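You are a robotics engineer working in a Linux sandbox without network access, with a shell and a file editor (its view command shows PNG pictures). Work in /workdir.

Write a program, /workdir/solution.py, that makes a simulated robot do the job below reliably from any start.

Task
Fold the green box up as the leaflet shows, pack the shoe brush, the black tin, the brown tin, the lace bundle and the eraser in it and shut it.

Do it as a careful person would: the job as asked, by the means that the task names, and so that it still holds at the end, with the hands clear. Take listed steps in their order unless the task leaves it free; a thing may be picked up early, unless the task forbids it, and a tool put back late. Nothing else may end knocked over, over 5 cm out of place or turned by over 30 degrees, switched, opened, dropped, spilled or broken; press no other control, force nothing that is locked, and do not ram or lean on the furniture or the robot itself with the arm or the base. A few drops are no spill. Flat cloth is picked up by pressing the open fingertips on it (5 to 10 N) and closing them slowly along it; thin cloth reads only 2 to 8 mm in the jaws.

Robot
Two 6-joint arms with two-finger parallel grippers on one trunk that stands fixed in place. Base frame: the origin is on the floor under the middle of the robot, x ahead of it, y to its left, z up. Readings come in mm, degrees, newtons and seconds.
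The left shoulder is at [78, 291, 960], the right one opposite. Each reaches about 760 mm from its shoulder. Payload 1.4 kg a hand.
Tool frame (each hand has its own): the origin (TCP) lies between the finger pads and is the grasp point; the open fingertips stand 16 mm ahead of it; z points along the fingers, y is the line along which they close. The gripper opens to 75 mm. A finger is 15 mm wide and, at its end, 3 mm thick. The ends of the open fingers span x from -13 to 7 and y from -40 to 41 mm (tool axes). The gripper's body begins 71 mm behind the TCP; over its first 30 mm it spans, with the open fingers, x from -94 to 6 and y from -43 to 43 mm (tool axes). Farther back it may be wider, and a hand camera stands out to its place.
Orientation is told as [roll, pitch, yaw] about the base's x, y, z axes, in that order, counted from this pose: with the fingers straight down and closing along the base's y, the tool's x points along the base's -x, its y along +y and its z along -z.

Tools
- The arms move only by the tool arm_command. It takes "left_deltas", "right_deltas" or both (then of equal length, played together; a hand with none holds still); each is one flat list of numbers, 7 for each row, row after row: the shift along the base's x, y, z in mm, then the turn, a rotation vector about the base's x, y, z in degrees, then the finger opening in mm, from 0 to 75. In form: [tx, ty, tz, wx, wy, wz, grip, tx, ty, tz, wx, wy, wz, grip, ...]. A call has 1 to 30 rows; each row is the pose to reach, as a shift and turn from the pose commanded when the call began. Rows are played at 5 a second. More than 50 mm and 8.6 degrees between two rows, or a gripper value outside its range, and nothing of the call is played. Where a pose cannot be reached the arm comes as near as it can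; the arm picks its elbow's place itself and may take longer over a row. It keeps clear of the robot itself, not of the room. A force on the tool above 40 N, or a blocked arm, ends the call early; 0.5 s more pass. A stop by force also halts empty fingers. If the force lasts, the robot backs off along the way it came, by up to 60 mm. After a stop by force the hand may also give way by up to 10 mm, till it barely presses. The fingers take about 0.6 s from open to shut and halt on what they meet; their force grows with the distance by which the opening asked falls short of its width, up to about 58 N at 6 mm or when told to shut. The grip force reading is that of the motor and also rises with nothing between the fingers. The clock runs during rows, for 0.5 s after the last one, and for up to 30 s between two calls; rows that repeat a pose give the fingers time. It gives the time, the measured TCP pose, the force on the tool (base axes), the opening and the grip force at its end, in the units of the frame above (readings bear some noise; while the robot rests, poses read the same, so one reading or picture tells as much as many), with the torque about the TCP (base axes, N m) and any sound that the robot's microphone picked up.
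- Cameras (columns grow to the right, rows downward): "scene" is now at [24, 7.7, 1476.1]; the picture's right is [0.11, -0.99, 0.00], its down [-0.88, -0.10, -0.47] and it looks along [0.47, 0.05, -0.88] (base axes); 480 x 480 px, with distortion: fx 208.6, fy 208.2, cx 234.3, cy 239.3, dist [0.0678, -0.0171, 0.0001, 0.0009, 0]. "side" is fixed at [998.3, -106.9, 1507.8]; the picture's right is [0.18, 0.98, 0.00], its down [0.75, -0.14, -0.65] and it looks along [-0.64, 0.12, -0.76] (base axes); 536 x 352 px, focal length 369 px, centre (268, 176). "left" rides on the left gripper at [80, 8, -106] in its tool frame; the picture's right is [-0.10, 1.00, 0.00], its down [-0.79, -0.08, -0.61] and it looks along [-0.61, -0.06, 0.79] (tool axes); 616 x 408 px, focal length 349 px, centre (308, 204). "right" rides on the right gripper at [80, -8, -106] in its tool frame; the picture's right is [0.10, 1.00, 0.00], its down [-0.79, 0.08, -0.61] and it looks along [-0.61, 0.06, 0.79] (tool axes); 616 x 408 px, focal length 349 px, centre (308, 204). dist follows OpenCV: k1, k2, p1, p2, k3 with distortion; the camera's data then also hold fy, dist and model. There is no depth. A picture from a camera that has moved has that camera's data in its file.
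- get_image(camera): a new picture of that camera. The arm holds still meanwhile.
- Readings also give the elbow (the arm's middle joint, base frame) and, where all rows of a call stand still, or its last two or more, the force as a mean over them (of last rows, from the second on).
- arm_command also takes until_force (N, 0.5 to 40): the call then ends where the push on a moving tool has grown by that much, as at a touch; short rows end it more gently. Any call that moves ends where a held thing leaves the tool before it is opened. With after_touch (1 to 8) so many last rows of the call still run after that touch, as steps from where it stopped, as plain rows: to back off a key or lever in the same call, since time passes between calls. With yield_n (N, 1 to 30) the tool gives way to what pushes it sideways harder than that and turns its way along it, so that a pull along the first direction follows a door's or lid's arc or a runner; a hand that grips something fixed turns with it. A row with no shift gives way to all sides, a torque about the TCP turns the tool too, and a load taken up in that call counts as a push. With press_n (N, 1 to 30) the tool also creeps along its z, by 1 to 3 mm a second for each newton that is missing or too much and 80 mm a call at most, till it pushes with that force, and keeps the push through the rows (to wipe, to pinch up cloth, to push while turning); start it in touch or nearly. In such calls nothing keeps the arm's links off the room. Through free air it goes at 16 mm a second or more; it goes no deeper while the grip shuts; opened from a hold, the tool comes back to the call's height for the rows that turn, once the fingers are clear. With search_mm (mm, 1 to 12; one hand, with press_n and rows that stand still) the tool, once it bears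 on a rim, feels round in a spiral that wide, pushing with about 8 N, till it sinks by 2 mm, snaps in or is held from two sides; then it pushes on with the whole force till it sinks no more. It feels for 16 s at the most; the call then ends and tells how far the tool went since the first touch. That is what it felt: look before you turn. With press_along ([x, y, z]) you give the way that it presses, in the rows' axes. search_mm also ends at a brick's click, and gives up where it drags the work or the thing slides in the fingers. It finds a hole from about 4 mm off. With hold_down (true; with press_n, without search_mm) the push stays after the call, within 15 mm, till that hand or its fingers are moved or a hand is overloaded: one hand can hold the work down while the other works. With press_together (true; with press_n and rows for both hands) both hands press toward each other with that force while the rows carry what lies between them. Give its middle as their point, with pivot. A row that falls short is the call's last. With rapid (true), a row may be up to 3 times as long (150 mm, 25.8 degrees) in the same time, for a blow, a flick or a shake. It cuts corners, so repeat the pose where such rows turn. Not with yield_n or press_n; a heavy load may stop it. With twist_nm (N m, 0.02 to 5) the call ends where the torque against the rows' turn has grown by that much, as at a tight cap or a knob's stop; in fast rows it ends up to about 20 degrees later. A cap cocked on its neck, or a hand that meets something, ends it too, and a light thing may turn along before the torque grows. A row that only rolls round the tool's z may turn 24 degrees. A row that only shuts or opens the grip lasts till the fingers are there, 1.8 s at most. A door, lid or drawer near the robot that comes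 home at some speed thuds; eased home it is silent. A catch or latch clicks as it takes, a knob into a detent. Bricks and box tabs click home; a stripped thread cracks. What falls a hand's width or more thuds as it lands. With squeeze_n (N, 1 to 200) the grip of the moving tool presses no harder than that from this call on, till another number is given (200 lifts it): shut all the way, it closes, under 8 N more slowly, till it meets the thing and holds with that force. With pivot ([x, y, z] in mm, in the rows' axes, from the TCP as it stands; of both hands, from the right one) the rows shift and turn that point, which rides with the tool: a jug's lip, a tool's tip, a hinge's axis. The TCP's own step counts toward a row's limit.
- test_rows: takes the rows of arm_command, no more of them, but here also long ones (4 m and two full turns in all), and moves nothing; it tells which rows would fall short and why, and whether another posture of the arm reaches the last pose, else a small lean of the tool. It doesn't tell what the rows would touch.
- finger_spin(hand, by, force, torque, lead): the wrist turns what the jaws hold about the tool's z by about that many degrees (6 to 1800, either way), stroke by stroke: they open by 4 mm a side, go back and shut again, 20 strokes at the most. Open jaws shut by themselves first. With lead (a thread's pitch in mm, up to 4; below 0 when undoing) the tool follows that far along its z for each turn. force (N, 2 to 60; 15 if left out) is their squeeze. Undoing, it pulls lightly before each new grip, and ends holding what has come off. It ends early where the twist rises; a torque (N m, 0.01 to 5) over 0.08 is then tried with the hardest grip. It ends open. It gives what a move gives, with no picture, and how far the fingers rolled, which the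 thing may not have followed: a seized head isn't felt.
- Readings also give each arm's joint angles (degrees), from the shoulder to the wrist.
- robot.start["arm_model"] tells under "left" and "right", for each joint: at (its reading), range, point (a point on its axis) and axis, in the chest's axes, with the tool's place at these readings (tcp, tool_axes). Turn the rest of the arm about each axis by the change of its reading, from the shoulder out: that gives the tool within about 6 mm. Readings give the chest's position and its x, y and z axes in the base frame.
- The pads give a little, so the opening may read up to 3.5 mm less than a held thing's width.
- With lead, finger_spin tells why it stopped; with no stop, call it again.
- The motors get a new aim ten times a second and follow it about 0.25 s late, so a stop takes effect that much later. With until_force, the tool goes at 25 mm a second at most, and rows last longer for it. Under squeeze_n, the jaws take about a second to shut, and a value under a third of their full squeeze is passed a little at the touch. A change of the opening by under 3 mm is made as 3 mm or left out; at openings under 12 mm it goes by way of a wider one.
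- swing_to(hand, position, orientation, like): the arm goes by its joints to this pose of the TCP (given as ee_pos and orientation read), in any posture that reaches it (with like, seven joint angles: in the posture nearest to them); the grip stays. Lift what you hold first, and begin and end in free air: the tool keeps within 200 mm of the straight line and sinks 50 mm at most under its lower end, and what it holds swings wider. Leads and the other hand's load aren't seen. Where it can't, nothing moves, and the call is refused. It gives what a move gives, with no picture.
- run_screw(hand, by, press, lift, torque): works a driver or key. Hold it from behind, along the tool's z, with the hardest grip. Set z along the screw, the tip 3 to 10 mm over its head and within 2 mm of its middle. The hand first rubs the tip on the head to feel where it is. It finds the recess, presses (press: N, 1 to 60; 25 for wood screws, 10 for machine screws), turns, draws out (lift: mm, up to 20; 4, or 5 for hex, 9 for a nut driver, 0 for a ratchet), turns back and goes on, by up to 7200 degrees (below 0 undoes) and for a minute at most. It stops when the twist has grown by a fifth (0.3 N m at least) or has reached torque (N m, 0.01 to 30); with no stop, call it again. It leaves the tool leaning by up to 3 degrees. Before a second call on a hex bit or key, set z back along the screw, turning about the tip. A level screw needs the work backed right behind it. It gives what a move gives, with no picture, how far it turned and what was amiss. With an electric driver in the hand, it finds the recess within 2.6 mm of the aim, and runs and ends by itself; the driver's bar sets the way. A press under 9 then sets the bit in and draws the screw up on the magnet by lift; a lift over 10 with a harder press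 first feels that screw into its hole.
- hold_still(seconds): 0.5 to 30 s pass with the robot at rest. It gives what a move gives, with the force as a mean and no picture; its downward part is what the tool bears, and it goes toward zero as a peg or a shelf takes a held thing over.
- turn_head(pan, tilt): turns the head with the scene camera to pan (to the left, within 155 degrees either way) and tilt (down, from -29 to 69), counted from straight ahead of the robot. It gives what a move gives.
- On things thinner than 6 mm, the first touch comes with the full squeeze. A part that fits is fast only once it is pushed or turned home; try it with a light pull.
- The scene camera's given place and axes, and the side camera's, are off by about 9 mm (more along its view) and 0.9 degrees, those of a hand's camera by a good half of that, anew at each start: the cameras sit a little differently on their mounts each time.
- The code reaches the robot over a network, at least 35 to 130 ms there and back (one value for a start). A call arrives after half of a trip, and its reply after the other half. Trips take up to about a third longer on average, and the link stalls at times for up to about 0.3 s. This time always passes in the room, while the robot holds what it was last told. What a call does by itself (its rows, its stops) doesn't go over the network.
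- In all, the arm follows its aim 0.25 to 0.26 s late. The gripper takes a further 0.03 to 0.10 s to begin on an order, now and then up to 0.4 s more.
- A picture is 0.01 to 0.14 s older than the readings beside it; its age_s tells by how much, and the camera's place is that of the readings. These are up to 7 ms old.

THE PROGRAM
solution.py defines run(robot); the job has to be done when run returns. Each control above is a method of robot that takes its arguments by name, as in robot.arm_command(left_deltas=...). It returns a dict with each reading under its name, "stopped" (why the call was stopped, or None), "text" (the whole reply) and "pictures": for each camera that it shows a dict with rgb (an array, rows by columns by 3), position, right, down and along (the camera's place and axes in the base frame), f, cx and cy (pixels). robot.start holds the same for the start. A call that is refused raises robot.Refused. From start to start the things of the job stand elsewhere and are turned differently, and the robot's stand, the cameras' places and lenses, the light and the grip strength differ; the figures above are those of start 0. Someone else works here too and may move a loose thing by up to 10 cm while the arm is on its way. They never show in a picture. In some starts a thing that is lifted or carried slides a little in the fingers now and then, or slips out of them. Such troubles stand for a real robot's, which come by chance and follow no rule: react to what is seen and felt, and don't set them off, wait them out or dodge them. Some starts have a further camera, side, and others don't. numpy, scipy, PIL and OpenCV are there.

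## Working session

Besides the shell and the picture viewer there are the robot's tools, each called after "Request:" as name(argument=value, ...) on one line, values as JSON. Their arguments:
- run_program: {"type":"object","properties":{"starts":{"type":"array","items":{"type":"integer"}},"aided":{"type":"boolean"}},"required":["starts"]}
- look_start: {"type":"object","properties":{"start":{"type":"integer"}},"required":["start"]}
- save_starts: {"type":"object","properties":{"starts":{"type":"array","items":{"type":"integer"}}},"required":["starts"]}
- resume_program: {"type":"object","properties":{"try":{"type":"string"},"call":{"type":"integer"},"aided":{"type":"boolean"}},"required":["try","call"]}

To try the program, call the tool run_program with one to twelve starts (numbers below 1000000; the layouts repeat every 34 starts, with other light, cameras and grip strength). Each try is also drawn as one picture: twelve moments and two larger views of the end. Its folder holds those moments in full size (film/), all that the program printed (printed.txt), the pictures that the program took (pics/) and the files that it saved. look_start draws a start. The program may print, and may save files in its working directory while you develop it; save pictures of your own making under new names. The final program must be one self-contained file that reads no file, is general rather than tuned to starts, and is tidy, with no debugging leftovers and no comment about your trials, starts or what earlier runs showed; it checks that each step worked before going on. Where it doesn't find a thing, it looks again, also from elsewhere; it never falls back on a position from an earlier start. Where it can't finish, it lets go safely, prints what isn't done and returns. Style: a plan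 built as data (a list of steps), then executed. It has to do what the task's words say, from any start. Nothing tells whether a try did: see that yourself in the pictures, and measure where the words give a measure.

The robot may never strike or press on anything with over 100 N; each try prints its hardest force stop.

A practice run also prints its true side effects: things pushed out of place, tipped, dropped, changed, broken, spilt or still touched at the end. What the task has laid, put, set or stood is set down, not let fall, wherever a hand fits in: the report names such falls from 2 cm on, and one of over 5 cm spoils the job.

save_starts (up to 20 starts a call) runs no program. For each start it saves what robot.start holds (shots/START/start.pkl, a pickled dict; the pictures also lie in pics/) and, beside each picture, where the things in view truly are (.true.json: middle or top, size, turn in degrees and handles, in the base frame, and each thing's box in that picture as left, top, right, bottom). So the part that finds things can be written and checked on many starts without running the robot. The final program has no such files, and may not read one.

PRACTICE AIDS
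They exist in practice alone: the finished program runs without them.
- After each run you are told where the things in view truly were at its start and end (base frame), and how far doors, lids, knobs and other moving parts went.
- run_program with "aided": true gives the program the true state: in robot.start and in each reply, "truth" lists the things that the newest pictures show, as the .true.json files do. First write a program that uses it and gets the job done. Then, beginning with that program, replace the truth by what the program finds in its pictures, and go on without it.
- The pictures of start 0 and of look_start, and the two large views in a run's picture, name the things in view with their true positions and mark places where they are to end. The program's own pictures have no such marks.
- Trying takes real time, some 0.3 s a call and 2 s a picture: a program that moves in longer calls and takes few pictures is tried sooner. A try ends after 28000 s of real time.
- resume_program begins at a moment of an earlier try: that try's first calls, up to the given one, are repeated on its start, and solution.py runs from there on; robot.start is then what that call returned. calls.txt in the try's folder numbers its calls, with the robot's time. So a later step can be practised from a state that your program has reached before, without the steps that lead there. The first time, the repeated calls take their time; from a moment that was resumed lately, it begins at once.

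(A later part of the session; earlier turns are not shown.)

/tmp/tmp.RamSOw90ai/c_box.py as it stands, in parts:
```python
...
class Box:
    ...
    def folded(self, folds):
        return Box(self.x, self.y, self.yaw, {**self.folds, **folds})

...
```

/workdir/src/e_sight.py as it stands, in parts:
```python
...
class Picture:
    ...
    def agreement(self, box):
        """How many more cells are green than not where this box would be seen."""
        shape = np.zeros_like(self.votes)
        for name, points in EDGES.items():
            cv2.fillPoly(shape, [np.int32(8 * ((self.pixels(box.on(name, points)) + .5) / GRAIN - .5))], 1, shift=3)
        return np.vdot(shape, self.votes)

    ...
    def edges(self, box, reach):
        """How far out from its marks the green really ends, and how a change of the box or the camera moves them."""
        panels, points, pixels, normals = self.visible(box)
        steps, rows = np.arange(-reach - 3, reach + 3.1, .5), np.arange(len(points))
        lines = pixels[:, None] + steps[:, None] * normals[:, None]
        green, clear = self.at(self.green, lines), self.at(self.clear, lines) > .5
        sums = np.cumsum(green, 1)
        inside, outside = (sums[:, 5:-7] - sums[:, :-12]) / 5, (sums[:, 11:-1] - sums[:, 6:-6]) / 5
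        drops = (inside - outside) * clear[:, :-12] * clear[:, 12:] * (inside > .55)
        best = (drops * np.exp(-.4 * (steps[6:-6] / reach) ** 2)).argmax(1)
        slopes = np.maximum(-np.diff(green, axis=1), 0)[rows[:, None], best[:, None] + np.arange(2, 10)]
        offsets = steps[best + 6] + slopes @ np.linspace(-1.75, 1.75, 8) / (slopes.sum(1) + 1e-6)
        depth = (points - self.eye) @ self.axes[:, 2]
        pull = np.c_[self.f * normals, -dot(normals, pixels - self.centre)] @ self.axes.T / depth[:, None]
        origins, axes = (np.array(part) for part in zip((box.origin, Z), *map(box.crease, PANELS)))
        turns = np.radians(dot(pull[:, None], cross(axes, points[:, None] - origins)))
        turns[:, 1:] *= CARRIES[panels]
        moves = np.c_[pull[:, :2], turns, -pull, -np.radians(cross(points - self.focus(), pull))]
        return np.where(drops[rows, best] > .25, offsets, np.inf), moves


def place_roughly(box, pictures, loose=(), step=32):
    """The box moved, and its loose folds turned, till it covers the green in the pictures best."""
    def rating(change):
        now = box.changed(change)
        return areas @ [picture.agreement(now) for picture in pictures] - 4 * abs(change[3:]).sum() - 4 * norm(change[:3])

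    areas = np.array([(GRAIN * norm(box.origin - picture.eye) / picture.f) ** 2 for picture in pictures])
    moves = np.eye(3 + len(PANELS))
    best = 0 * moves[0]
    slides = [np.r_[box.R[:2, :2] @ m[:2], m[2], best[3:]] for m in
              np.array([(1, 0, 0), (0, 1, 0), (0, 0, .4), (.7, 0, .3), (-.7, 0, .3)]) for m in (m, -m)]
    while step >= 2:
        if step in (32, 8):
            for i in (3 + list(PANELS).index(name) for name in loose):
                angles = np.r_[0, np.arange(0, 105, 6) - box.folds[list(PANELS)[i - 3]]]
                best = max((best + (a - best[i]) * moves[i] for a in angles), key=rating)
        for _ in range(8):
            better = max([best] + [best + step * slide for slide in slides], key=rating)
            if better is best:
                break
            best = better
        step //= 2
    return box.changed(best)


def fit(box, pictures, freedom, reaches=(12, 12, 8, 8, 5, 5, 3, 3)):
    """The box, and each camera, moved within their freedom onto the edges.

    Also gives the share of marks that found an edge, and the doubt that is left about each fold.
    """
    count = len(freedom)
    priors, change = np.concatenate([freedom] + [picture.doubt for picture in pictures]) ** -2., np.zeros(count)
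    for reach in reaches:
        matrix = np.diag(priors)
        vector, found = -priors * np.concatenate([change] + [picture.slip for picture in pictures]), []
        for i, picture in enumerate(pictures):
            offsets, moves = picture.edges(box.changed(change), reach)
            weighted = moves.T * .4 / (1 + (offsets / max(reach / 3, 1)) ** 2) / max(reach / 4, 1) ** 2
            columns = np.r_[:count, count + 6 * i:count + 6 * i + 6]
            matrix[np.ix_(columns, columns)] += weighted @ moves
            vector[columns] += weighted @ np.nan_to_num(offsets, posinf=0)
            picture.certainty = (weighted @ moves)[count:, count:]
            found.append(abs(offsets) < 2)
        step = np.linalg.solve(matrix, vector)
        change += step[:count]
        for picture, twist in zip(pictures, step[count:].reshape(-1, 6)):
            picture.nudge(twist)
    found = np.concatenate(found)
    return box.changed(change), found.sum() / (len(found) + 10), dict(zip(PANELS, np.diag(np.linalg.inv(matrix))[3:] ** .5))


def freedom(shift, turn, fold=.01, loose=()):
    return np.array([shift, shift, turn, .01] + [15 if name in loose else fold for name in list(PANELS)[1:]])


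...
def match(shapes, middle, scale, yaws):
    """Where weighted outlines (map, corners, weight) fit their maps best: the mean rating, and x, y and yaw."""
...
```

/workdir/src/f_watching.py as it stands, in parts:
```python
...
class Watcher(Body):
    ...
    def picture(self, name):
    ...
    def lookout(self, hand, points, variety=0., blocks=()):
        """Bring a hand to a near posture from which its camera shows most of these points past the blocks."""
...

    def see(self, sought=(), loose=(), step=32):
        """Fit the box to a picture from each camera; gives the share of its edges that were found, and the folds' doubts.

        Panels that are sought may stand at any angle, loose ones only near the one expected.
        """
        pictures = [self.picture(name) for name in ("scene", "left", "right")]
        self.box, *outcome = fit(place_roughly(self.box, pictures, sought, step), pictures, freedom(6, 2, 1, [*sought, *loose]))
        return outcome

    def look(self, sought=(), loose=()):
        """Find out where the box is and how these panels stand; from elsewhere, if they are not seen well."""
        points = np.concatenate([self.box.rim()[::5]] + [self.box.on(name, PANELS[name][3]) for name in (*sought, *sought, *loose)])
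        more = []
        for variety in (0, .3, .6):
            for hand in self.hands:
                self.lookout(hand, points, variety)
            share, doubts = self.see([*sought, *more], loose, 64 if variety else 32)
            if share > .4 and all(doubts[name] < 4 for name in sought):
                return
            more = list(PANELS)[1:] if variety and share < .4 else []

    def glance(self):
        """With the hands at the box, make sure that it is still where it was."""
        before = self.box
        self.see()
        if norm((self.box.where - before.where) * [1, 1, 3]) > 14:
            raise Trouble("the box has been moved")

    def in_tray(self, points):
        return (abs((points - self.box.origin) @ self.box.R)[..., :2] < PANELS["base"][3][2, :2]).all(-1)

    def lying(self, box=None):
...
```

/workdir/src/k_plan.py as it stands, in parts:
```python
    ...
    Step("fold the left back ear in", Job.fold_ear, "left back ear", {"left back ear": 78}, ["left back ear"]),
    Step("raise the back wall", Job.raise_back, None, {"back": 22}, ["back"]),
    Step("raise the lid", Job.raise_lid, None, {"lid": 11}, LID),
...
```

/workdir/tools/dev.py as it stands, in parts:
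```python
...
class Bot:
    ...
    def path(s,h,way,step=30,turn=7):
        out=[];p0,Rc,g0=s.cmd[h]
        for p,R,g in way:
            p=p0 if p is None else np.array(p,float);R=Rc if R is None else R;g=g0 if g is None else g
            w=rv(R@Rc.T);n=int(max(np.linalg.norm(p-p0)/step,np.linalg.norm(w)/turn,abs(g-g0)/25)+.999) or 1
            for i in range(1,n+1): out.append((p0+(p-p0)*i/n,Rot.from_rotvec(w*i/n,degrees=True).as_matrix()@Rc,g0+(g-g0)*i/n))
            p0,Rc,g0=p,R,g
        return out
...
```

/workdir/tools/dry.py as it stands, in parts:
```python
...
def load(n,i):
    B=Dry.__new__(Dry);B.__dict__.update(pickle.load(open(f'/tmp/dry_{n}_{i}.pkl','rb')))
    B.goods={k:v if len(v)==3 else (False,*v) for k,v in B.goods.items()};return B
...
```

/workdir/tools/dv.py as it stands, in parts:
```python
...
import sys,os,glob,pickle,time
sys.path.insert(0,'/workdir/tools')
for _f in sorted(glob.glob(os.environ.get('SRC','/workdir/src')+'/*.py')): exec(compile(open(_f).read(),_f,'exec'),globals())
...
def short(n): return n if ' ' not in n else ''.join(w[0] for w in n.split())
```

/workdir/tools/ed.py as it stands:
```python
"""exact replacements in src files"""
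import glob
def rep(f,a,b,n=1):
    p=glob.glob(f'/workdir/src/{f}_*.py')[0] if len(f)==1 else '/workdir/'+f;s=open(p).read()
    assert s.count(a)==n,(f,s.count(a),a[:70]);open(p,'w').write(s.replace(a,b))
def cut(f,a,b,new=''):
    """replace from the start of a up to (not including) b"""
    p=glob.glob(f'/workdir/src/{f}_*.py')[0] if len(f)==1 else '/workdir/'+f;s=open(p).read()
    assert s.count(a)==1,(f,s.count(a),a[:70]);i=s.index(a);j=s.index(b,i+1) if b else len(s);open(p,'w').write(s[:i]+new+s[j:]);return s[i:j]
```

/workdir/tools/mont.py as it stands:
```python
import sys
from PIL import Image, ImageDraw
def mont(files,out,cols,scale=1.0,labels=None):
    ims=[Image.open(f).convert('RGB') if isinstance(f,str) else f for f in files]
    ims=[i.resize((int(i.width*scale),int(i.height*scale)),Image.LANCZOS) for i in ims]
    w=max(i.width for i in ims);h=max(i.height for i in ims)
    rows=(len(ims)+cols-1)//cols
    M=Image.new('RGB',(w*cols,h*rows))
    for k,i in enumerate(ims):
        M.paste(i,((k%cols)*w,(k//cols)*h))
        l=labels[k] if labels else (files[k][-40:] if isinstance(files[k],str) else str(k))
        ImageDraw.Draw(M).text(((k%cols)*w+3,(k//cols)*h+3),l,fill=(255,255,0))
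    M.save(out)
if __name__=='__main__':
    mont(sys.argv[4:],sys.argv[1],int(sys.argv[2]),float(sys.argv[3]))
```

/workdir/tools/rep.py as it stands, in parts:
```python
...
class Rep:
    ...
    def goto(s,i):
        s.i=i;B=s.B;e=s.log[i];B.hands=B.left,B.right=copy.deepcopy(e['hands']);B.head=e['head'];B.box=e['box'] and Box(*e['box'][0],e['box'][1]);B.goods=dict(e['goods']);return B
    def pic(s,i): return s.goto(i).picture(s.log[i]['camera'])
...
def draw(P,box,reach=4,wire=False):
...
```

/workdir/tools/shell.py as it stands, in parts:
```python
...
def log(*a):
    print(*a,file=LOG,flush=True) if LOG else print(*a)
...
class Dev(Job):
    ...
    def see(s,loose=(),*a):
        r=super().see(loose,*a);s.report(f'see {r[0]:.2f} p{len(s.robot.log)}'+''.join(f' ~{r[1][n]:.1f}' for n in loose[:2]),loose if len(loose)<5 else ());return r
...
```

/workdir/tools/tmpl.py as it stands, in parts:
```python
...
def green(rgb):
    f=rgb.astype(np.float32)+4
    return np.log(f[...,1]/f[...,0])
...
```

View /workdir/v/a.png

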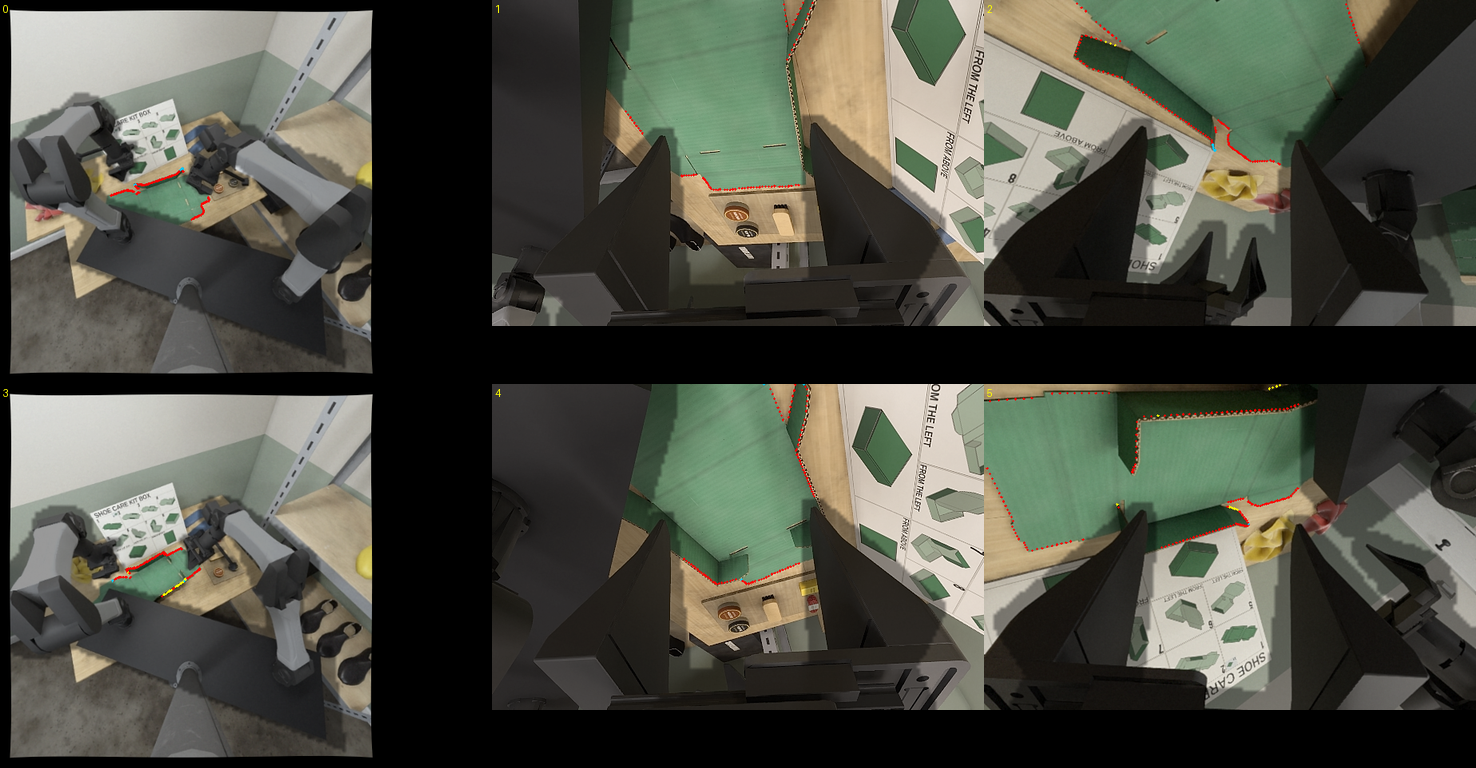

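```bash
cd /workdir; cat > /tmp/e.py <<'E'
import sys;sys.path.insert(0,'/workdir/tools')
from ed import *
rep('e','''def freedom(shift''','''def scan(box, pictures, names):
    """The box with these folds at the angles, out of all, at which most of its edges are found; and how clear each choice is.

    A fold is also tried with the next one turning back as far, which leaves the panels beyond it pointing as they did.
    """
    def rating(now):
        offsets = np.concatenate([picture.edges(now, 3)[0] for picture in pictures])
        return (1.6 * np.exp(-(offsets / 2) ** 2) - .6).sum() + sum(picture.agreement(now) for picture in pictures) / 12

    leads = {}
    for name in names:
        low, high = (-66, 100) if "ear" in name else (-6, 104)
        turns = np.r_[0, np.arange(low, high, 4) - box.folds[name]]
        choices = [(turn, box.folded({name: box.folds[name] + turn})) for turn in turns]
        choices += [(turn, box.folded({name: box.folds[name] + turn, other: box.folds[other] - turn})) for turn in turns[1:]
                    for other in names if PANELS[other][0] == name and PANELS[other][1] @ PANELS[name][1] > 0 and -6 < box.folds[other] - turn < 104]
        turns = np.array([turn for turn, _ in choices])
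        ratings = np.array([rating(now) for _, now in choices]) - np.minimum(abs(turns) / 3, 4)
        best = ratings.argmax()
        box, leads[name] = choices[best][1], ratings[best] - ratings[abs(turns - turns[best]) > 12].max()
    return box, leads


def freedom(shift''')
rep('e','''                angles = np.r_[0, np.arange(0, 105, 6) - box.folds[list(PANELS)[i - 3]]]
''','''                angles = np.r_[0, np.arange(0, 105, 6) - box.folds[list(PANELS)[i - 3]]]
''')
E
./py /tmp/e.py; cat > tools/seeset.py <<'E'
"""collects looks (3 pictures, prior, truth) from runs"""
from rep import *
out=[]
for run in sys.argv[1:]:
    R=Rep(run);step=None;n=0
    for l in open(R.dir+'/log.txt'):
        if m:=re.match(r'(\d+) ',l): step=int(m[1])
        if (m:=re.match(r'  #\d+ see [\d.]+ p(\d+) ~',l)) and step is not None and (step<15 or step==20):
            i=int(m[1])-3;e=R.log[i]
            seen={TN.get(k[10:],k[10:]) for j in range(3) for f in [R.files[i+j]] for k in R.log[i+2]['T'] if R.log[i+2]['T'][k] is not R.log[i-1]['T'].get(k) and R.log[i+2]['T'][k]!=R.log[i-1]['T'].get(k)}
            out.append((run,i,step));n+=1
    print(run,n)
pickle.dump(out,open('/tmp/seeset.pkl','wb'))
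E
./py tools/seeset.py 081_start{1,4,5,7,12,17,24} 2>&1 | tr '\n' ' '; cat > tools/seetest.py <<'E'
from rep import *
S=pickle.load(open('/tmp/seeset.pkl','rb'));reps={};k,n=int(sys.argv[1]),int(sys.argv[2]);bad=0;tot=0;t0=time.process_time()
for run,i,step in S[k::n]:
    if run not in reps: reps={run:Rep(run)}
    R=reps[run];st=PLAN[step];B=R.goto(i);t=R.box(i+2);prior=B.box
    share,doubts=B.see(st.goal,st.loose)[:2];names=list(dict.fromkeys([*st.goal,*st.loose]));tot+=1
    e={m:B.box.folds[m]-t.folds[m] for m in names}
    w=[m for m in names if abs(e[m])>(16 if m in('top','inner') else 6)]
    if w or any(doubts[m]>=4 for m in st.goal): bad+=bool(w);print(run[9:],i,step,f'{share:.2f}',*[f'{short(m)}={t.folds[m]:.0f}{e[m]:+.0f}({prior.folds[m]:.0f})~{doubts[m]:.0f}' for m in names if m in w or m in st.goal and doubts[m]>=4])
print(bad,'of',tot,'cpu',round(time.process_time()-t0))
E
cat > /tmp/e.py <<'E'
import sys;sys.path.insert(0,'/workdir/tools')
from ed import *
cut('f','    def see(self','    def glance(self)','''    def see(self, sought=(), loose=(), step=32):
        """Fit the box to a picture from each camera; gives the share of its edges that were found, and the folds' doubts.

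        Panels that are sought may stand at any angle, loose ones most likely near the one expected.
        """
        pictures, names = [self.picture(name) for name in ("scene", "left", "right")], [name for name in PANELS if name in (*sought, *loose)]
        box, share, doubts = fit(place_roughly(self.box, pictures, sought, step), pictures, freedom(6, 2, 1, names))
        for _ in range(2 * bool(names)):
            before, (box, leads) = box, scan(box, pictures, names)
            jump = max(abs(box.folds[name] - before.folds[name]) for name in names)
            box, share, doubts = fit(box, pictures, freedom(6, 2, 1, names), (5, 3, 3))
            doubts.update({name: max(doubts[name], 10 - lead) for name, lead in leads.items()})
            if jump < 5:
                break
        self.box = box
        return share, doubts

    def look(self, sought=(), loose=()):
        """Find out where the box is and how these panels stand, from elsewhere if need be; tells if they were seen well."""
        more = []
        for variety in (0, .3, .6):
            points = np.concatenate([self.box.rim()[::5]] + [self.box.on(name, PANELS[name][3]) for name in (*sought, *sought, *loose)])
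            for hand in self.hands:
                self.lookout(hand, points, variety)
            share, doubts = self.see([*sought, *more], loose, 64 if variety else 32)
            if share > .4 and all(doubts[name] < 4 for name in sought):
                return True
            more = list(PANELS)[1:] if variety and share < .4 else []
        return False

''')
E
./py /tmp/e.py; (./py tools/seetest.py 0 2 > /tmp/s0.txt 2>&1 & ./py tools/seetest.py 1 2 > /tmp/s1.txt 2>&1; wait); cat /tmp/s0.txt /tmp/s1.txt | sort -k3,3n -k1,1n -k2,2n | cut -c1-110
```

```text
081_start1 23 081_start4 24 081_start5 38 081_start7 37 081_start12 26 081_start17 31 081_start24 26 1 52 3 0.89 lbe=-13+7(-14)~3
7 64 3 0.86 lbe=-14+9(-14)~13
1 67 4 0.90 rfe=70-6(71)~9
5 77 4 0.93 rfe=55+0(55)~15
5 80 4 0.92 rfe=55+0(55)~15
5 83 4 0.91 rfe=55+0(55)~15
5 89 4 0.92 rfe=86+4(87)~15
7 76 4 0.89 rfe=55-3(55)~6
17 88 4 0.92 rfe=87-3(87)~10
17 127 7 0.91 top=-1+21(9)~8
17 133 7 0.87 top=-0+23(16)~8 inner=-0-17(-11)~8
17 139 7 0.87 front=1-7(-4)~2 top=-1+23(19)~8
17 145 7 0.88 top=5+20(22)~8
1 97 8 0.89 inner=89-4(88)~11
1 100 8 0.91 inner=89+7(89)~12
1 103 8 0.91 inner=89+8(89)~13
4 106 8 0.82 inner=89-1(88)~15 top=90+16(90)~14
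4 109 8 0.79 inner=89-4(88)~11
4 112 8 0.73 inner=89-0(88)~12 top=90+19(97)~12
5 125 8 0.82 front=90-34(51)~2 inner=1+18(2)~8 top=57-21(2)~8
5 128 8 0.92 front=90-41(60)~1 inner=1+14(23)~7
5 131 8 0.91 front=90-41(50)~1 inner=1+18(18)~8
5 137 8 0.96 inner=89-6(88)~11
5 140 8 0.93 inner=89-10(88)~13
5 143 8 0.93 inner=89-9(88)~15
7 118 8 0.87 front=90-41(51)~1 inner=3+22(1)~9 top=98-58(4)~8
7 121 8 0.85 front=90-43(50)~1 inner=3+16(22)~7
7 124 8 0.87 front=90-43(48)~1 inner=3+12(18)~7
7 130 8 0.80 inner=90+3(88)~10
7 133 8 0.89 inner=90+5(88)~11
7 136 8 0.83 inner=90-6(95)~11
12 94 8 0.80 inner=10+11(2)~8
12 97 8 0.80 inner=10+6(24)~7
12 100 8 0.81 inner=10+6(21)~7
12 106 8 0.81 inner=6+3(15)~8
12 109 8 0.87 inner=6-9(90)~6
12 112 8 0.89 inner=6-5(-2)~10
12 118 8 0.70 inner=101+2(88)~10
12 121 8 0.83 inner=101-21(98)~12 top=78+24(92)~11
12 124 8 0.82 inner=101-27(86)~15 top=78+25(91)~14
17 157 8 0.92 inner=89-1(88)~15
17 160 8 0.84 inner=89+1(88)~11
17 163 8 0.83 inner=89+6(87)~11
24 139 8 0.88 inner=45-11(7)~5
24 142 8 0.88 inner=45-5(30)~5
24 145 8 0.83 inner=45+8(47)~7
24 151 8 0.85 inner=23-2(42)~4
24 157 8 0.89 inner=24-1(24)~6
24 160 8 0.89 inner=24-2(25)~6
24 163 8 0.86 inner=24+2(24)~6
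24 187 8 0.88 inner=22-4(22)~5
24 190 8 0.86 inner=22-4(18)~5
5 146 9 0.91 lbe=-14-1(-14)~15
5 149 9 0.91 lbe=-14-1(-14)~15
5 152 9 0.95 lbe=-14-1(-14)~15
5 155 9 0.94 lbe=-14-1(-14)~15
5 158 9 0.94 lbe=-14-1(-14)~15
5 161 9 0.94 lbe=-14-1(-14)~15
5 164 9 0.93 lbe=-14-1(-14)~15
5 167 9 0.93 lbe=-14-1(-14)~15
5 170 9 0.91 lbe=-14-1(-14)~15
5 173 9 0.91 lbe=-14-1(-14)~15
5 176 9 0.91 lbe=-14+0(-14)~15
5 179 9 0.91 lbe=-14+2(-14)~15
5 182 9 0.90 lbe=-14+3(-13)~15
5 185 9 0.92 lbe=-14+2(-12)~15
5 188 9 0.92 lbe=-14+2(-12)~15
5 191 9 0.89 lbe=-14+4(-12)~15
5 194 9 0.89 lbe=-14+6(-11)~15
5 197 9 0.89 lbe=-14+4(-9)~15
7 148 9 0.88 lbe=56+3(55)~5
12 136 9 0.92 lbe=87+1(87)~7
12 145 10 0.88 back=0+14(34)~1
12 151 10 0.87 back=9+12(34)~1
17 181 10 0.88 back=74-47(34)~1
1 127 11 0.88 tuck=0-9(0)~5
4 142 11 0.92 back=30+17(45)~1
7 199 11 0.89 back=30+18(45)~1
1 139 12 0.89 tuck=0+7(-0)~2
1 169 13 0.86 lw=94-13(96)~15
4 190 13 0.91 lw=94-41(96)~2
4 196 13 0.90 lw=94-42(53)~2
17 217 13 0.85 lw=57-8(58)~3
17 220 13 0.83 lw=57-6(48)~3
1 273 20 0.90 tuck=86-12(73)~15
4 277 20 0.85 tuck=86-11(75)~15
7 340 20 0.93 back=86-1(90)~4 lid=81+0(58)~4 tuck=92-24(69)~4
7 343 20 0.95 back=86+4(88)~6 lid=81-3(80)~6 tuck=92-25(67)~2
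7 346 20 0.92 back=86+3(90)~5 lid=81-3(78)~5 tuck=92-19(67)~14
7 349 20 0.91 tuck=92-25(67)~14
18 of 102 cpu 206
16 of 103 cpu 218
```

```bash
cd /workdir; cat > /tmp/c.py <<'E'
import sys;sys.path.insert(0,'/workdir/tools')
from rep import *
ims=[]
for run,i,step in (('081_start4',190,13),('081_start12',151,10)):
    R=Rep(run);B=R.goto(i);st=PLAN[step];keep=[];pic=B.picture
    B.picture=lambda n:(keep.append(pic(n)),keep[-1])[1]
    B.see(st.goal,st.loose);t=R.box(i+2);print({n:(round(t.folds[n]),round(B.box.folds[n])) for n in ('back','lid','tuck','left wing')},[ 'green box left lid wing' in R.log[j]['T'] and R.log[j]['T']['green box left lid wing']['now'] for j in range(i-3,i+9,3)])
    ims+=[draw(P,B.box) for P in keep]
mont(ims,'v/a.png',3,.8)
E
./py /tmp/c.py;  grep -v '^    #' runs/081_start4/log.txt | cut -c1-150 | awk '/^13 /{p=1} /^14 /{exit} p'
```

```text
{'back': (44, 46), 'lid': (26, 23), 'tuck': (-12, -9), 'left wing': (94, 53)} [57.3, 93.8, 93.8, 93.8]
{'back': (9, 21), 'lid': (23, 7), 'tuck': (0, 1), 'left wing': (1, -3)} [0.8, 1.3, 1.3, 1.3]
13 fold the left wing in #535 t=1180 real=1775 cpu=130 rows=3376
  shift [44. 17. -4.]
  go r30 [carrying, left, -40, -15, 1] None
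  #539 see 0.80 p172 [382.  12.  31.] e [-3.  3.  1.] 
  #550 see 0.93 p175 [427.  27.  27.] e [ 0. -2.  0.] 
  go l20 [pinching, left wing, (-136.0, 289), -90.0, 1.0, 100, {tuck: 0}] (array([-45., -35.]), 44)
  #571 see 0.83 p181 ~4.2 [426.  27.  28.] e [ 2. -1.  0.] lw=57-7 
  #574 see 0.88 p184 ~14.3 [426.  27.  28.] e [ 2. -1.  0.] lw=57-1 
  #579 see 0.92 p187 ~1.1 [426.  27.  28.] e [1. 1. 0.] lw=57-0 
  go l18 [pinching, left wing, (-136.0, 289), -82.0, 1.0, 162, {tuck: -25}] (array([-45., -35.]), 44)
  #600 see 0.87 p193 ~2.2 [423.  28.  29.] e [ 1. -1.  1.] tuck=-12+8 lw=94-41 rfe=90-8 
  go l18 [pinching, left wing, (-136.0, 289), -82.0, 1.0, 162, {back: 65, tuck: -25}] (array([-45.,  10.]), 199)
  #606 see 0.57 p196 [423.  28.  29.] e [-0.  3.  2.] tuck=-12+8 lw=94-41 
fold the left wing in: the fingers did not get hold of the card
  #619 see 0.90 p199 ~0.9 [423.  29.  29.] e [ 2. -1.  1.] lw=94-1 rfe=90-8 
```

View /workdir/v/a.png

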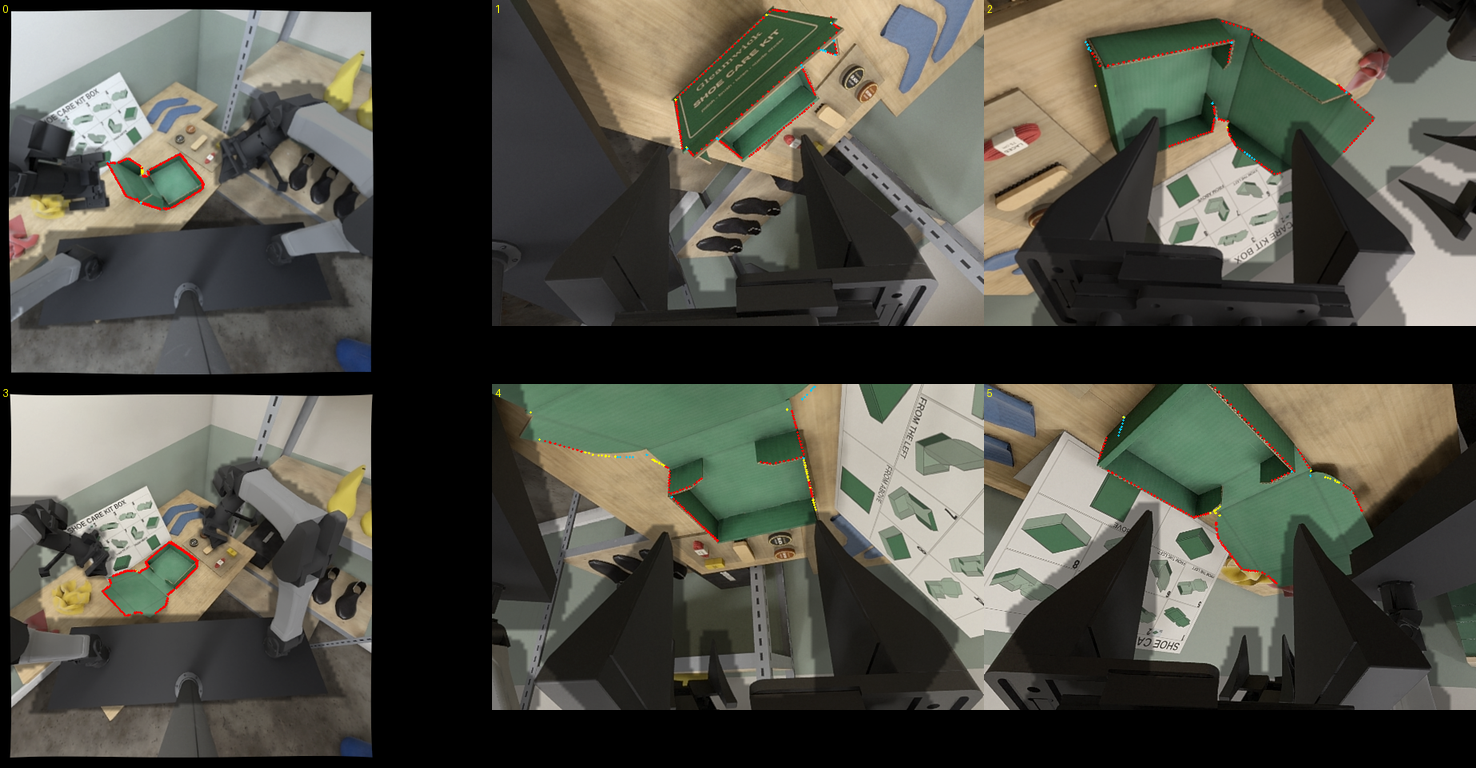

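```bash
cd /workdir; cat > /tmp/c.py <<'E'
import sys;sys.path.insert(0,'/workdir/tools')
from rep import *
for run,i,step in (('081_start4',190,13),('081_start4',196,13)):
    R=Rep(run);B=R.goto(i);st=PLAN[step];keep=[];pic=B.picture
    B.picture=lambda n:(keep.append(pic(n)),keep[-1])[1]
    B.see(st.goal,st.loose);t=R.box(i+2);b=B.box
    for a in (45,49,53,57,65,75,86,90,94,98):
        now=b.folded({'left wing':a});print(a,[(len(o),round((1.6*np.exp(-(o/2)**2)-.6).sum()),round(P.agreement(now)/12)) for P in keep for o in [P.edges(now,3)[0]]])
    if i==190:
        P=keep[2];mont([draw(P,b.folded({'left wing':a})).crop((300,30,616,230)) for a in (53,94)]+[Image.fromarray(P.rgb).crop((300,30,616,230))],'v/a.png',3,1.6)
    break
E
./py /tmp/c.py
```

```text
45 [(302, 239, 20), (168, 122, 68), (175, 82, 166)]
49 [(323, 257, 20), (178, 131, 69), (159, 97, 167)]
53 [(302, 243, 20), (188, 139, 70), (153, 105, 169)]
57 [(298, 239, 20), (183, 138, 69), (167, 118, 171)]
65 [(293, 237, 20), (180, 135, 69), (147, 94, 172)]
75 [(293, 236, 20), (192, 128, 69), (163, 85, 172)]
86 [(293, 236, 20), (199, 133, 70), (159, 86, 172)]
90 [(293, 236, 20), (199, 138, 70), (159, 95, 172)]
94 [(292, 236, 20), (199, 137, 70), (156, 111, 172)]
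98 [(292, 236, 20), (199, 133, 70), (155, 93, 172)]
```

View /workdir/v/a.png

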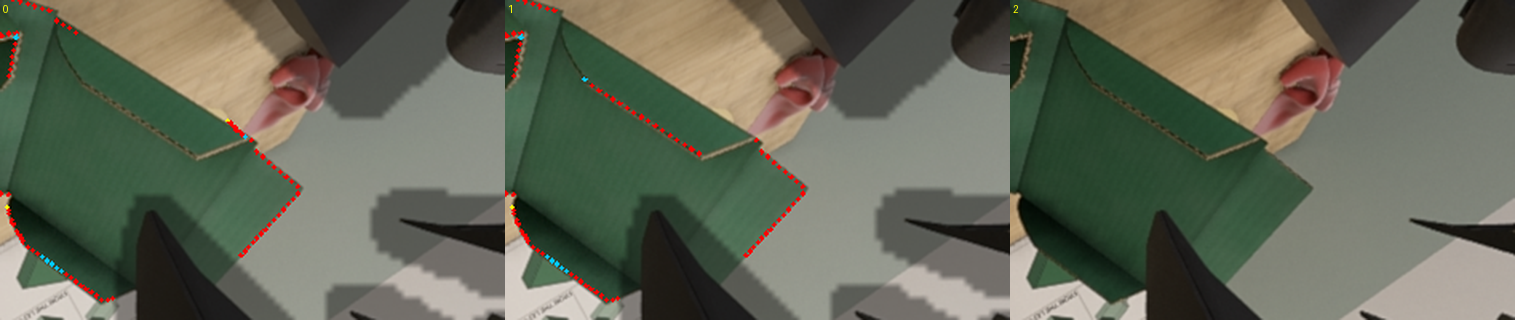

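```bash
cd /workdir; cat > /tmp/e.py <<'E'
import sys;sys.path.insert(0,'/workdir/tools')
from ed import *
rep('e','''        """How far out from its marks the green really ends, and how a change of the box or the camera moves them."""''',
'''        """How far out from its marks the green really ends, how a change of the box or the camera moves them, and how
        green it is again beyond each."""''')
rep('e','offsets, np.inf), moves\n','offsets, np.inf), moves, green[:, -1]\n')
rep('e','offsets, moves = picture.edges','offsets, moves, _ = picture.edges')
cut('e','def scan(','def freedom(','''def scan(box, pictures, names, expected):
    """The box with these folds at the angles, out of all, that suit the pictures best; and how clear each choice is.

    A fold is also tried with the next one turning back as far, which leaves the panels beyond it pointing as they did.
    """
    def rating(now):
        total = -sum(min(abs(now.folds[name] - expected.folds[name]) / 4, 5) for name in names)
        for picture in pictures:
            offsets, _, beyond = picture.edges(now, 3)
            total += ((1.1 + .7 * beyond) * np.exp(-(offsets / 2.5) ** 2) - .8).sum() + picture.agreement(now) / 6
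        return total

    leads = {}
    for name in names:
        turns = np.r_[0, np.arange(-66 if "ear" in name else -6, 104, 4) - box.folds[name]]
        choices = [(turn, {name: box.folds[name] + turn}) for turn in turns]
        for other in names:
            if PANELS[other][0] == name and PANELS[other][1] @ PANELS[name][1] > 0:
                choices += [(turn, {**folds, other: box.folds[other] - turn}) for turn, folds in choices[1:len(turns)]
                            if -6 < box.folds[other] - turn < 104]
        turns, ratings = np.array([(turn, rating(box.folded(folds))) for turn, folds in choices]).T
        best = ratings.argmax()
        box, leads[name] = box.folded(choices[best][1]), ratings[best] - ratings[abs(turns - turns[best]) > 12].max()
    return box, leads


''')
rep('f','scan(box, pictures, names)','scan(box, pictures, names, self.box)')
rep('k','{"back": 22}, ["back"])','{"back": 22}, LID[:2])')
E
./py /tmp/e.py; sed -i 's/if w or any(doubts\[m\]>=4 for m in st.goal): bad+=bool(w);/uns+=any(doubts[m]>=4 for m in st.goal)\n    if w and step!=8 and not(step==7 and w[0]=="top"): bad+=1;/; s/bad=0;/bad=0;uns=0;/; s/print(bad,/print(uns,bad,/' tools/seetest.py; (./py tools/seetest.py 0 2 > /tmp/s0.txt 2>&1 & ./py tools/seetest.py 1 2 > /tmp/s1.txt 2>&1; wait); cat /tmp/s0.txt /tmp/s1.txt | sort -k3,3n -k1,1n -k2,2n | cut -c1-110
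```

```text
33 7 of 102 cpu 223
38 7 of 103 cpu 232
1 52 3 0.89 lbe=-13+7(-14)~4
17 139 7 0.87 front=1-7(-4)~2 top=-1+23(19)~8
17 181 10 0.88 back=74-46(34)~1
4 142 11 0.92 back=30+17(45)~1
7 199 11 0.89 back=30+18(45)~1
1 139 12 0.89 tuck=0+7(-0)~4
17 217 13 0.84 lw=57-8(58)~3
17 220 13 0.82 lw=57-7(48)~4
1 273 20 0.90 tuck=86-12(73)~15
4 277 20 0.87 tuck=86-15(75)~4
7 340 20 0.93 back=86-1(90)~4 lid=81+0(58)~4 tuck=92-24(69)~7
7 343 20 0.95 back=86+4(88)~6 lid=81-3(80)~6 tuck=92-25(67)~2
7 346 20 0.92 back=86+5(90)~5 lid=81-5(78)~5 tuck=92-20(67)~14
7 349 20 0.91 tuck=92-22(67)~14
```

```bash
cd /workdir; grep -v '^    #' runs/081_start12/log.txt | cut -c1-130 | awk '/^8 /{p=1} /^9 /{exit} p' | tail -n +9; echo; awk -F'[# ]' '$2>=438 && $2<=455' runs/081_start24/detail.txt | sed 's/dev \[[^]]*\]//g' | cut -c1-150; echo;  awk -F'[# ]' '$2>=326 && $2<=347' runs/081_start1/detail.txt | sed 's/dev \[[^]]*\]//g' | cut -c1-75
```

```text
  go l24 [rolling, 65, 1, -20] (array([-60.,   0.]), 153)
roll the front wall over its ears and lock it: the fingers did not get hold of the front wall
  #339 see 0.65 p109 ~1.0 ~7.9 [295. 159.  67.] e [-5.  2.  1.] front=61-1 top=29+15 inner=6+84 right=79+8 rbe=70+16 
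  #344 see 0.87 p112 ~1.0 ~6.0 [293. 164.  69.] e [-4.  2.  0.] front=52-3 inner=6-8 rbe=70+16 
  #349 see 0.87 p115 ~1.2 ~9.8 [293. 164.  69.] e [-5.  2.  0.] front=52-2 inner=6-7 rbe=70+15 
  go l18 [rolling, 35, 1, -20] (array([20., 40.]), 45)
  #354 see 0.82 p118 [293. 164.  69.] e [-8.  2.  0.] rbe=70+15 
roll the front wall over its ears and lock it: the hands find no clear way
  #373 see 0.73 p121 ~1.4 ~11.4 [293. 164.  69.] e [-5.  5.  0.] front=90-1 top=78+13 inner=101-3 rbe=70+15 
  #377 see 0.83 p124 ~1.2 ~12.5 [293. 164.  69.] e [-7.  1.  1.] inner=101-14 rbe=70+15 
  #381 see 0.81 p127 ~1.0 ~15.0 [293. 164.  69.] e [-6.  1.  1.] front=90-1 top=78+14 inner=101-14 rbe=70+14 

#438 l lag [ 0.5 -3.1  1.6] F [0. 0. 0.]  g0.0/42 |
#439 l lag [ 0.5 -5.5 -0.2] F [  0.   0. -15.]  g0.0/42 |
#441 r lag [-1.3  0.4  7. ] F [ 0.   0.9 -7. ]  g57.6/0 | l lag [ 0.3 -5.1 -0.4] F [ -0.   -0.6 -15. ]  g0.0/42 |
#442 r lag [-0.7  2.3  5.8] F [-0.   0.  -7.1]  g57.8/0 | l lag [ 0.2 -5.2 -0.4] F [  0.  -0. -15.]  g0.0/42 |
#443 r lag [0.2 6.  5.1] F [-0.  -0.9 -7.1]  g57.8/0 | l lag [ 0.  -5.8 -0.2] F [  0.    0.7 -15. ]  g0.0/42 |
#444 r lag [0.5 6.9 3.9] F [-0.  -1.9 -6.9]  g57.8/0 | l lag [ 0.1 -6.7  0.1] F [  0.    1.3 -15. ]  g0.0/42 |
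#445 r lag [0.8 7.2 1.1] F [ 0.  -2.8 -6.7]  g57.8/1 | l lag [ 0.2 -8.1  0.5] F [ -0.    1.9 -15. ]  g0.0/42 |
#446 r lag [ 0.9  8.6 -0.5] F [ 0.  -3.6 -6.3]  g49.0/1 | l lag [ 0.3 -8.7  0.5] F [ -0.    2.5 -15. ]  g0.0/43 |
#447 r lag [ -0.2  -2.7 -15.5] F [ 0.   0.  -0.3]  g15.0/31 | l lag [-0.  -5.6 -0.2] F [  0.   0. -15.]  g0.0/42 |
#448 r lag [ -0.6  -3.2 -15. ] F [0. 0. 0.]  g14.2/54 | l lag [-0.  -5.6 -0.2] F [  0.   0. -15.]  g0.0/43 |
#449 r lag [-0.4 -3.3 -4.4] F [0. 0. 0.]  g32.5/0 | l lag [ 0.1 -5.6 -0.2] F [  0.   0. -15.]  g0.0/42 |
#450 r lag [-2.5  1.2 -3.4] F [0. 0. 0.]  g32.3/0 | l lag [ 0.1 -5.6 -0.3] F [  0.   0. -15.]  g0.0/43 |
#451 l lag [ 0.3 -3.  -0.2] F [0. 0. 0.]  g0.0/42 |
#452 l lag [ 0.2  2.9 -1.8] F [0. 0. 0.]  g0.0/42 |
#453 l lag [ 0.4 -0.7 -0.9] F [0. 0. 0.]  g74.7/0 |
#454 r lag [-3.9  1.1 -5.1] F [0. 0. 0.]  g75.0/0 |

#326 l lag [ 3.4 -4.4  4.5] F [0. 0. 0.]  g0.0/45 |
#327 l lag [ 5.  -4.8  2.8] F [  0.   0. -15.]  g0.0/45 |
#329 r lag [6.4 4.6 1.2] F [ 0.   0.9 -7. ]  g57.8/0 | l lag [ 4.6 -4.3  1.
#330 r lag [ 6.7  5.7 -4.1] F [ 0.   0.  -7.1]  g57.8/0 | l lag [ 4.5 -4.2 
#331 r lag [ 6.7  6.8 -7.2] F [-0.  -0.9 -7.1]  g57.8/0 | l lag [ 4.6 -4.2 
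#332 r lag [6.4 5.  4. ] F [ 0.   0.5 -2. ]  g57.8/0 | l lag [ 4.6 -4.2  1.
#333 r lag [ 7.2 10.9  8.3] F [ 0.  -1.9 -6.9]  g58.1/0 | l lag [ 4.6 -3.8 
#334 r lag [ 7.5 12.2 10.5] F [-0.  -2.8 -6.7]  g58.1/0 | l lag [ 4.6 -4.3 
#335 r lag [ 9.4 11.1 13.9] F [-0.  -3.6 -6.3]  g49.1/1 | l lag [ 4.9 -4.4 
#336 r lag [10.  -2.1 -0.4] F [ 0.   0.  -0.3]  g14.0/24 | l lag [ 4.6 -3.8
#337 r lag [9.7 0.9 0.3] F [0. 0. 0.]  g8.4/59 | l lag [ 4.5 -3.6  1.5] F [
#338 l lag [ 0.6  0.2 -1. ] F [0. 0. 0.]  g0.0/46 |
#340 l lag [-0.   0.6  1.2] F [0. 0. 0.]  g0.0/46 |
#341 l lag [ 1.1 -0.2  0.9] F [0. 0. 0.]  g0.0/45 |
#342 r lag [8.8 2.  0.1] F [0. 0. 0.]  g8.4/59 |
#343 l lag [ 1.7 -2.2 -3.7] F [  0.   0. -24.]  g0.0/45 |
#344 r lag [7.  1.4 1.6] F [0. 0. 0.]  g20.5/0 |
#345 r lag [4.4 2.  2.2] F [0. 0. 0.]  g23.5/0 |
#346 l lag [ 0.3  1.7 -2.2] F [0. 0. 0.]  g0.0/45 |
#347 l lag [ 3.  -3.1  1.3] F [0. 0. 0.]  g74.8/0 |
```

```bash
cd /workdir; awk -F'[# ]' '$2>=428 && $2<=434 || $2>=444 && $2<=450' runs/081_start12/detail.txt | cut -c1-150; echo; grep -h -A4 '^10 raise' runs/081_start{1,4,7,17}/log.txt runs/072_start3/log.txt | cut -c1-110 | grep -v '^--'; grep -h 'top=' runs/072_start3/log.txt | tail -1 | cut -c1-120
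```

```text
#428 r lag [-0.2  2.   0.5] F [0. 0. 0.] dev [ 0.3  0.4 -0.5 -0.1 -0.1  0. ] g29.6/0 |
#429 r lag [-0.2  1.8  0.4] F [0. 0. 0.] dev [ 0.3  0.5 -0.6 -0.   0.  -0. ] g8.7/58 |
#430 r lag [ -7.6 -14.2 -43.3] F [ 0.   0.  -0.7] dev [-1.3  4.1  2.2 -1.6 -0.3  1.3] g10.4/58 |
#432 r lag [4.1 1.1 1.1] F [0. 0. 0.] dev [-0.   0.7 -1.   0.2  0.8  0.6] g8.7/58 |
#433 r lag [-0.1  1.1  3.2] F [0. 0. 0.] dev [-0.1 -0.1  0.3 -0.4  0.3  0.2] g29.6/0 |
#434 r lag [ 2.1 -0.3  1.8] F [0. 0. 0.] dev [-0.2 -0.5  0.1  0.4  0.3 -0.2] g29.6/0 |
#444 r lag [ 0.6 -0.1  2.6] F [0. 0. 0.] dev [ 0.2  0.2  0.5 -0.3  0.2  0.1] g29.6/0 |
#445 r lag [ 1.2 -0.6  3. ] F [0. 0. 0.] dev [0.3 0.3 0.  0.  0.  0.2] g2.0/58 |
#446 r lag [ -9.   -5.4 -35.4] F [ 0.   0.  -0.7] dev [-0.6  3.3  1.  -1.6  2.3  0.2] g2.0/58 |
#448 r lag [ -1.5  -2.6 -18.6] F [0. 0. 0.] dev [-0.9  2.4  0.3 -1.5  1.2 -1.2] g2.0/58 |
#449 r lag [1.9 2.7 5.9] F [0. 0. 0.] dev [-0.2 -0.7  0.9 -1.1  1.2 -0.6] g29.9/0 |
#450 r lag [0.3 1.6 0.3] F [0. 0. 0.] dev [-0.1 -0.4 -0.7  0.6  0.1 -0. ] g29.9/0 |

10 raise the back wall #402 t=840 real=1219 cpu=72 rows=2536
  go l30 [carrying, right, 0, 15, -1] None
  #407 see 0.82 p121 [331.  61. -12.] e [-12.  -3.  -0.] rfe=90-9 
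  #420 see 0.92 p124 ~0.5 [332.  69. -10.] e [-14.   0.  -0.] back=30-1 rfe=90-9 
11 raise the lid #420 t=888 real=1293 cpu=83 rows=2636
10 raise the back wall #412 t=884 real=1305 cpu=89 rows=2570
  shift [-4. 10.  2.]
  go l30 [carrying, left, -40, 0, -1] None
  go l4 [carrying, right, 0, 15, -1] None
  #434 see 0.60 p136 [331.  26. -26.] e [-0. -0.  0.] 
10 raise the back wall #515 t=1036 real=1523 cpu=117 rows=3121
raise the back wall: the hands find no room to work
  #520 see 0.86 p172 ~0.7 [389. 126.  66.] e [ 3. -4. -0.] rbe=-38+119 
  shift [-82. -94. -53.]
  go l30 [carrying, right, 0, -15, -1] None
10 raise the back wall #549 t=1140 real=1705 cpu=124 rows=3545
  go r10 [carrying, front, -60, 30, 1] None
  #554 see 0.83 p181 [458.  43.  57.] e [-7. -7. -0.] top=90+15 
  #566 see 0.88 p184 ~0.5 [487.  39.  40.] e [-5. -8. -0.] top=89+16 back=74-47 
11 raise the lid #566 t=1191 real=1803 cpu=141 rows=3643
  #731 see 0.92 p241 [ 374.  170. -162.] e [-4.9 -3.3  0.8] top=79+9 inner=100-12 rfe=90-7 
```

```bash
cd /workdir; grep -v '^    #' runs/081_start12/log.txt | cut -c1-130 | awk '/^6 /{p=1} /^8 /{exit} p'; grep -v '^    #' runs/081_start17/log.txt | cut -c1-130 | awk '/^7 /{p=1} /^8 /{exit} p'; awk -F'[# ]' '$2>=340 && $2<=365' runs/081_start17/detail.txt | sed 's/dev \[[^]]*\]//g' | cut -c1-125
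```

```text
6 fold the right back ear in #217 t=480 real=690 cpu=32 rows=1541
  go l26 [pinching, right back ear, (143.0, 132.0), 180.0, -1, 146, {right: 87}] (array([  20., -118.]), 355)
  #239 see 0.92 p79 ~1.3 [317.  36.  25.] e [-3.  3.  1.] rbe=86+0 
7 raise the front wall #239 t=527 real=768 cpu=33 rows=1672
  go r25 [lifting, front, inner, (-85, -203.3), -1, 0, 0, ((13.5, 8.5), (42, 4), (88, 3))] (array([-60.,  40.]), 401)
  #268 see 0.83 p85 ~1.7 [316.  36.  25.] e [-3.  3.  0.] front=51-4 
7 raise the front wall #338 t=707 real=1028 cpu=76 rows=2140
  shift [ -9.  39. -14.]
  go r30 [carrying, left, 0, -15, 1] None
  go r28 [lifting, front, inner, (-85, -203.3), -1, 0, 0, ((13.5, 8.5), (42, 4), (88, 3))] (array([-60.,   0.]), 558)
raise the front wall: the finger slipped off the card's edge
  #371 see 0.90 p124 ~1.5 [359. 117.  44.] e [-6. -6. -1.] front=1-3 
  go r23 [lifting, front, inner, (-25, -203.3), -1, 0, 20, ((13.5, 8.5), (42, 4), (88, 3))] (array([-60.,   0.]), 558)
raise the front wall: the finger slipped off the card's edge
  #390 see 0.90 p130 ~1.5 [359. 117.  44.] e [-5. -6. -0.] front=1-4 top=-1+16 
  go r23 [lifting, front, inner, (-85, -203.3), -1, 12, 0, ((13.5, 8.5), (42, 4), (88, 3))] (array([-60.,   0.]), 558)
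  #395 see 0.81 p133 [359. 117.  44.] e [-7. -6. -0.] top=-1+16 
raise the front wall: the finger slipped off the card's edge
  #407 see 0.87 p136 ~1.5 [359. 117.  44.] e [-5. -7. -1.] front=0-4 top=-0+20 inner=-0-14 
  go r19 [lifting, front, inner, (-85, -203.3), -1, 0, 20, ((13.5, 8.5), (42, 4), (88, 3))] (array([-60.,  40.]), 413)
  #413 see 0.82 p139 [359. 117.  44.] e [-6. -6. -0.] top=-0+20 inner=-0-14 
raise the front wall: the finger slipped off the card's edge
  #425 see 0.87 p142 ~1.5 [360. 116.  44.] e [-5. -5. -0.] front=1-6 top=-1+22 inner=-1-14 
  go r16 [lifting, front, inner, (-85, -203.3), -1, 0, 0, ((13.5, 8.5), (42, 4), (88, 3))] (array([-60.,   0.]), 558)
  #430 see 0.80 p145 [360. 116.  44.] e [-8. -6. -0.] top=-1+22 inner=-1-14 
raise the front wall: the finger slipped off the card's edge
  #442 see 0.88 p148 ~1.3 [359. 116.  44.] e [-5. -7. -1.] front=0-4 top=5+18 
  go r16 [lifting, front, inner, (-85, -203.3), -1, 15, 20, ((13.5, 8.5), (42, 4), (88, 3))] (array([-60.,  40.]), 413)
  #447 see 0.83 p151 [359. 116.  44.] e [-7. -6. -0.] top=5+18 
  #470 see 0.90 p154 ~0.8 [359. 115.  44.] e [-4. -6. -1.] front=46-0 
#343 r lag [ 2.  -0.6  2.1] F [0. 0. 0.]  g30.0/0 |
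#344 r lag [ 2.5 -0.9  3.8] F [0. 0. 0.]  g2.2/51 |
#345 r lag [ 2.4 -0.3  1.6] F [0. 0. 0.]  g2.2/50 |
#346 r lag [ 2.  -0.4  2.1] F [0. 0. 0.]  g30.1/0 |
#347 r lag [-0.4  0.1 -0.5] F [0. 0. 0.]  g30.1/0 |
#348 l lag [ 0.3 -1.6  0.4] F [0. 0. 0.]  g75.0/0 |
#349 r lag [ 2.4 -0.2  2.9] F [0. 0. 0.]  g74.9/0 |
#353 l lag [ 0.5 -2.2  1.6] F [0. 0. 0.]  g0.0/35 |
#354 r lag [ 1.   0.4 -0.4] F [0. 0. 0.]  g49.9/0 |
#358 l lag [ 0.3 -2.   1.8] F [0. 0. 0.]  g0.0/35 |
#359 l lag [-0.2 -2.3  0.4] F [  0.   0. -15.]  g0.0/35 |
#360 r lag [ 1.9  0.3 -0.4] F [ 0.  0. -3.]  g49.9/0 | l lag [-0.  -2.2  0.3] F [  0.   0. -15.]  g0.0/35 |
#361 r lag [ 1.9 -4.  -1.1] F [ 0.   8.5 -1. ]  g50.8/4 | l lag [-0.   0.4  0.7] F [  0.   -5.9 -15. ]  g0.0/35 |
#362 r lag [  5.5 -46.6   2.8] F [-0.   8.5 -2.3]  g49.9/0 | l lag [-0.3  1.9  0.7] F [  0.   -5.9 -15. ]  g0.0/35 |
#363 r lag [ 3.5 -2.9  1.8] F [0. 0. 0.]  g67.4/0 | l lag [-0.4  2.   0.2] F [  0.   0. -15.]  g0.0/35 |
#364 r lag [ 0.2  0.5 -0. ] F [0. 0. 0.]  g67.4/0 | l lag [-0.4  2.   0.2] F [  0.   0. -15.]  g0.0/35 |
#365 l lag [-0.1  1.  -0.2] F [0. 0. 0.]  g0.0/35 |
```

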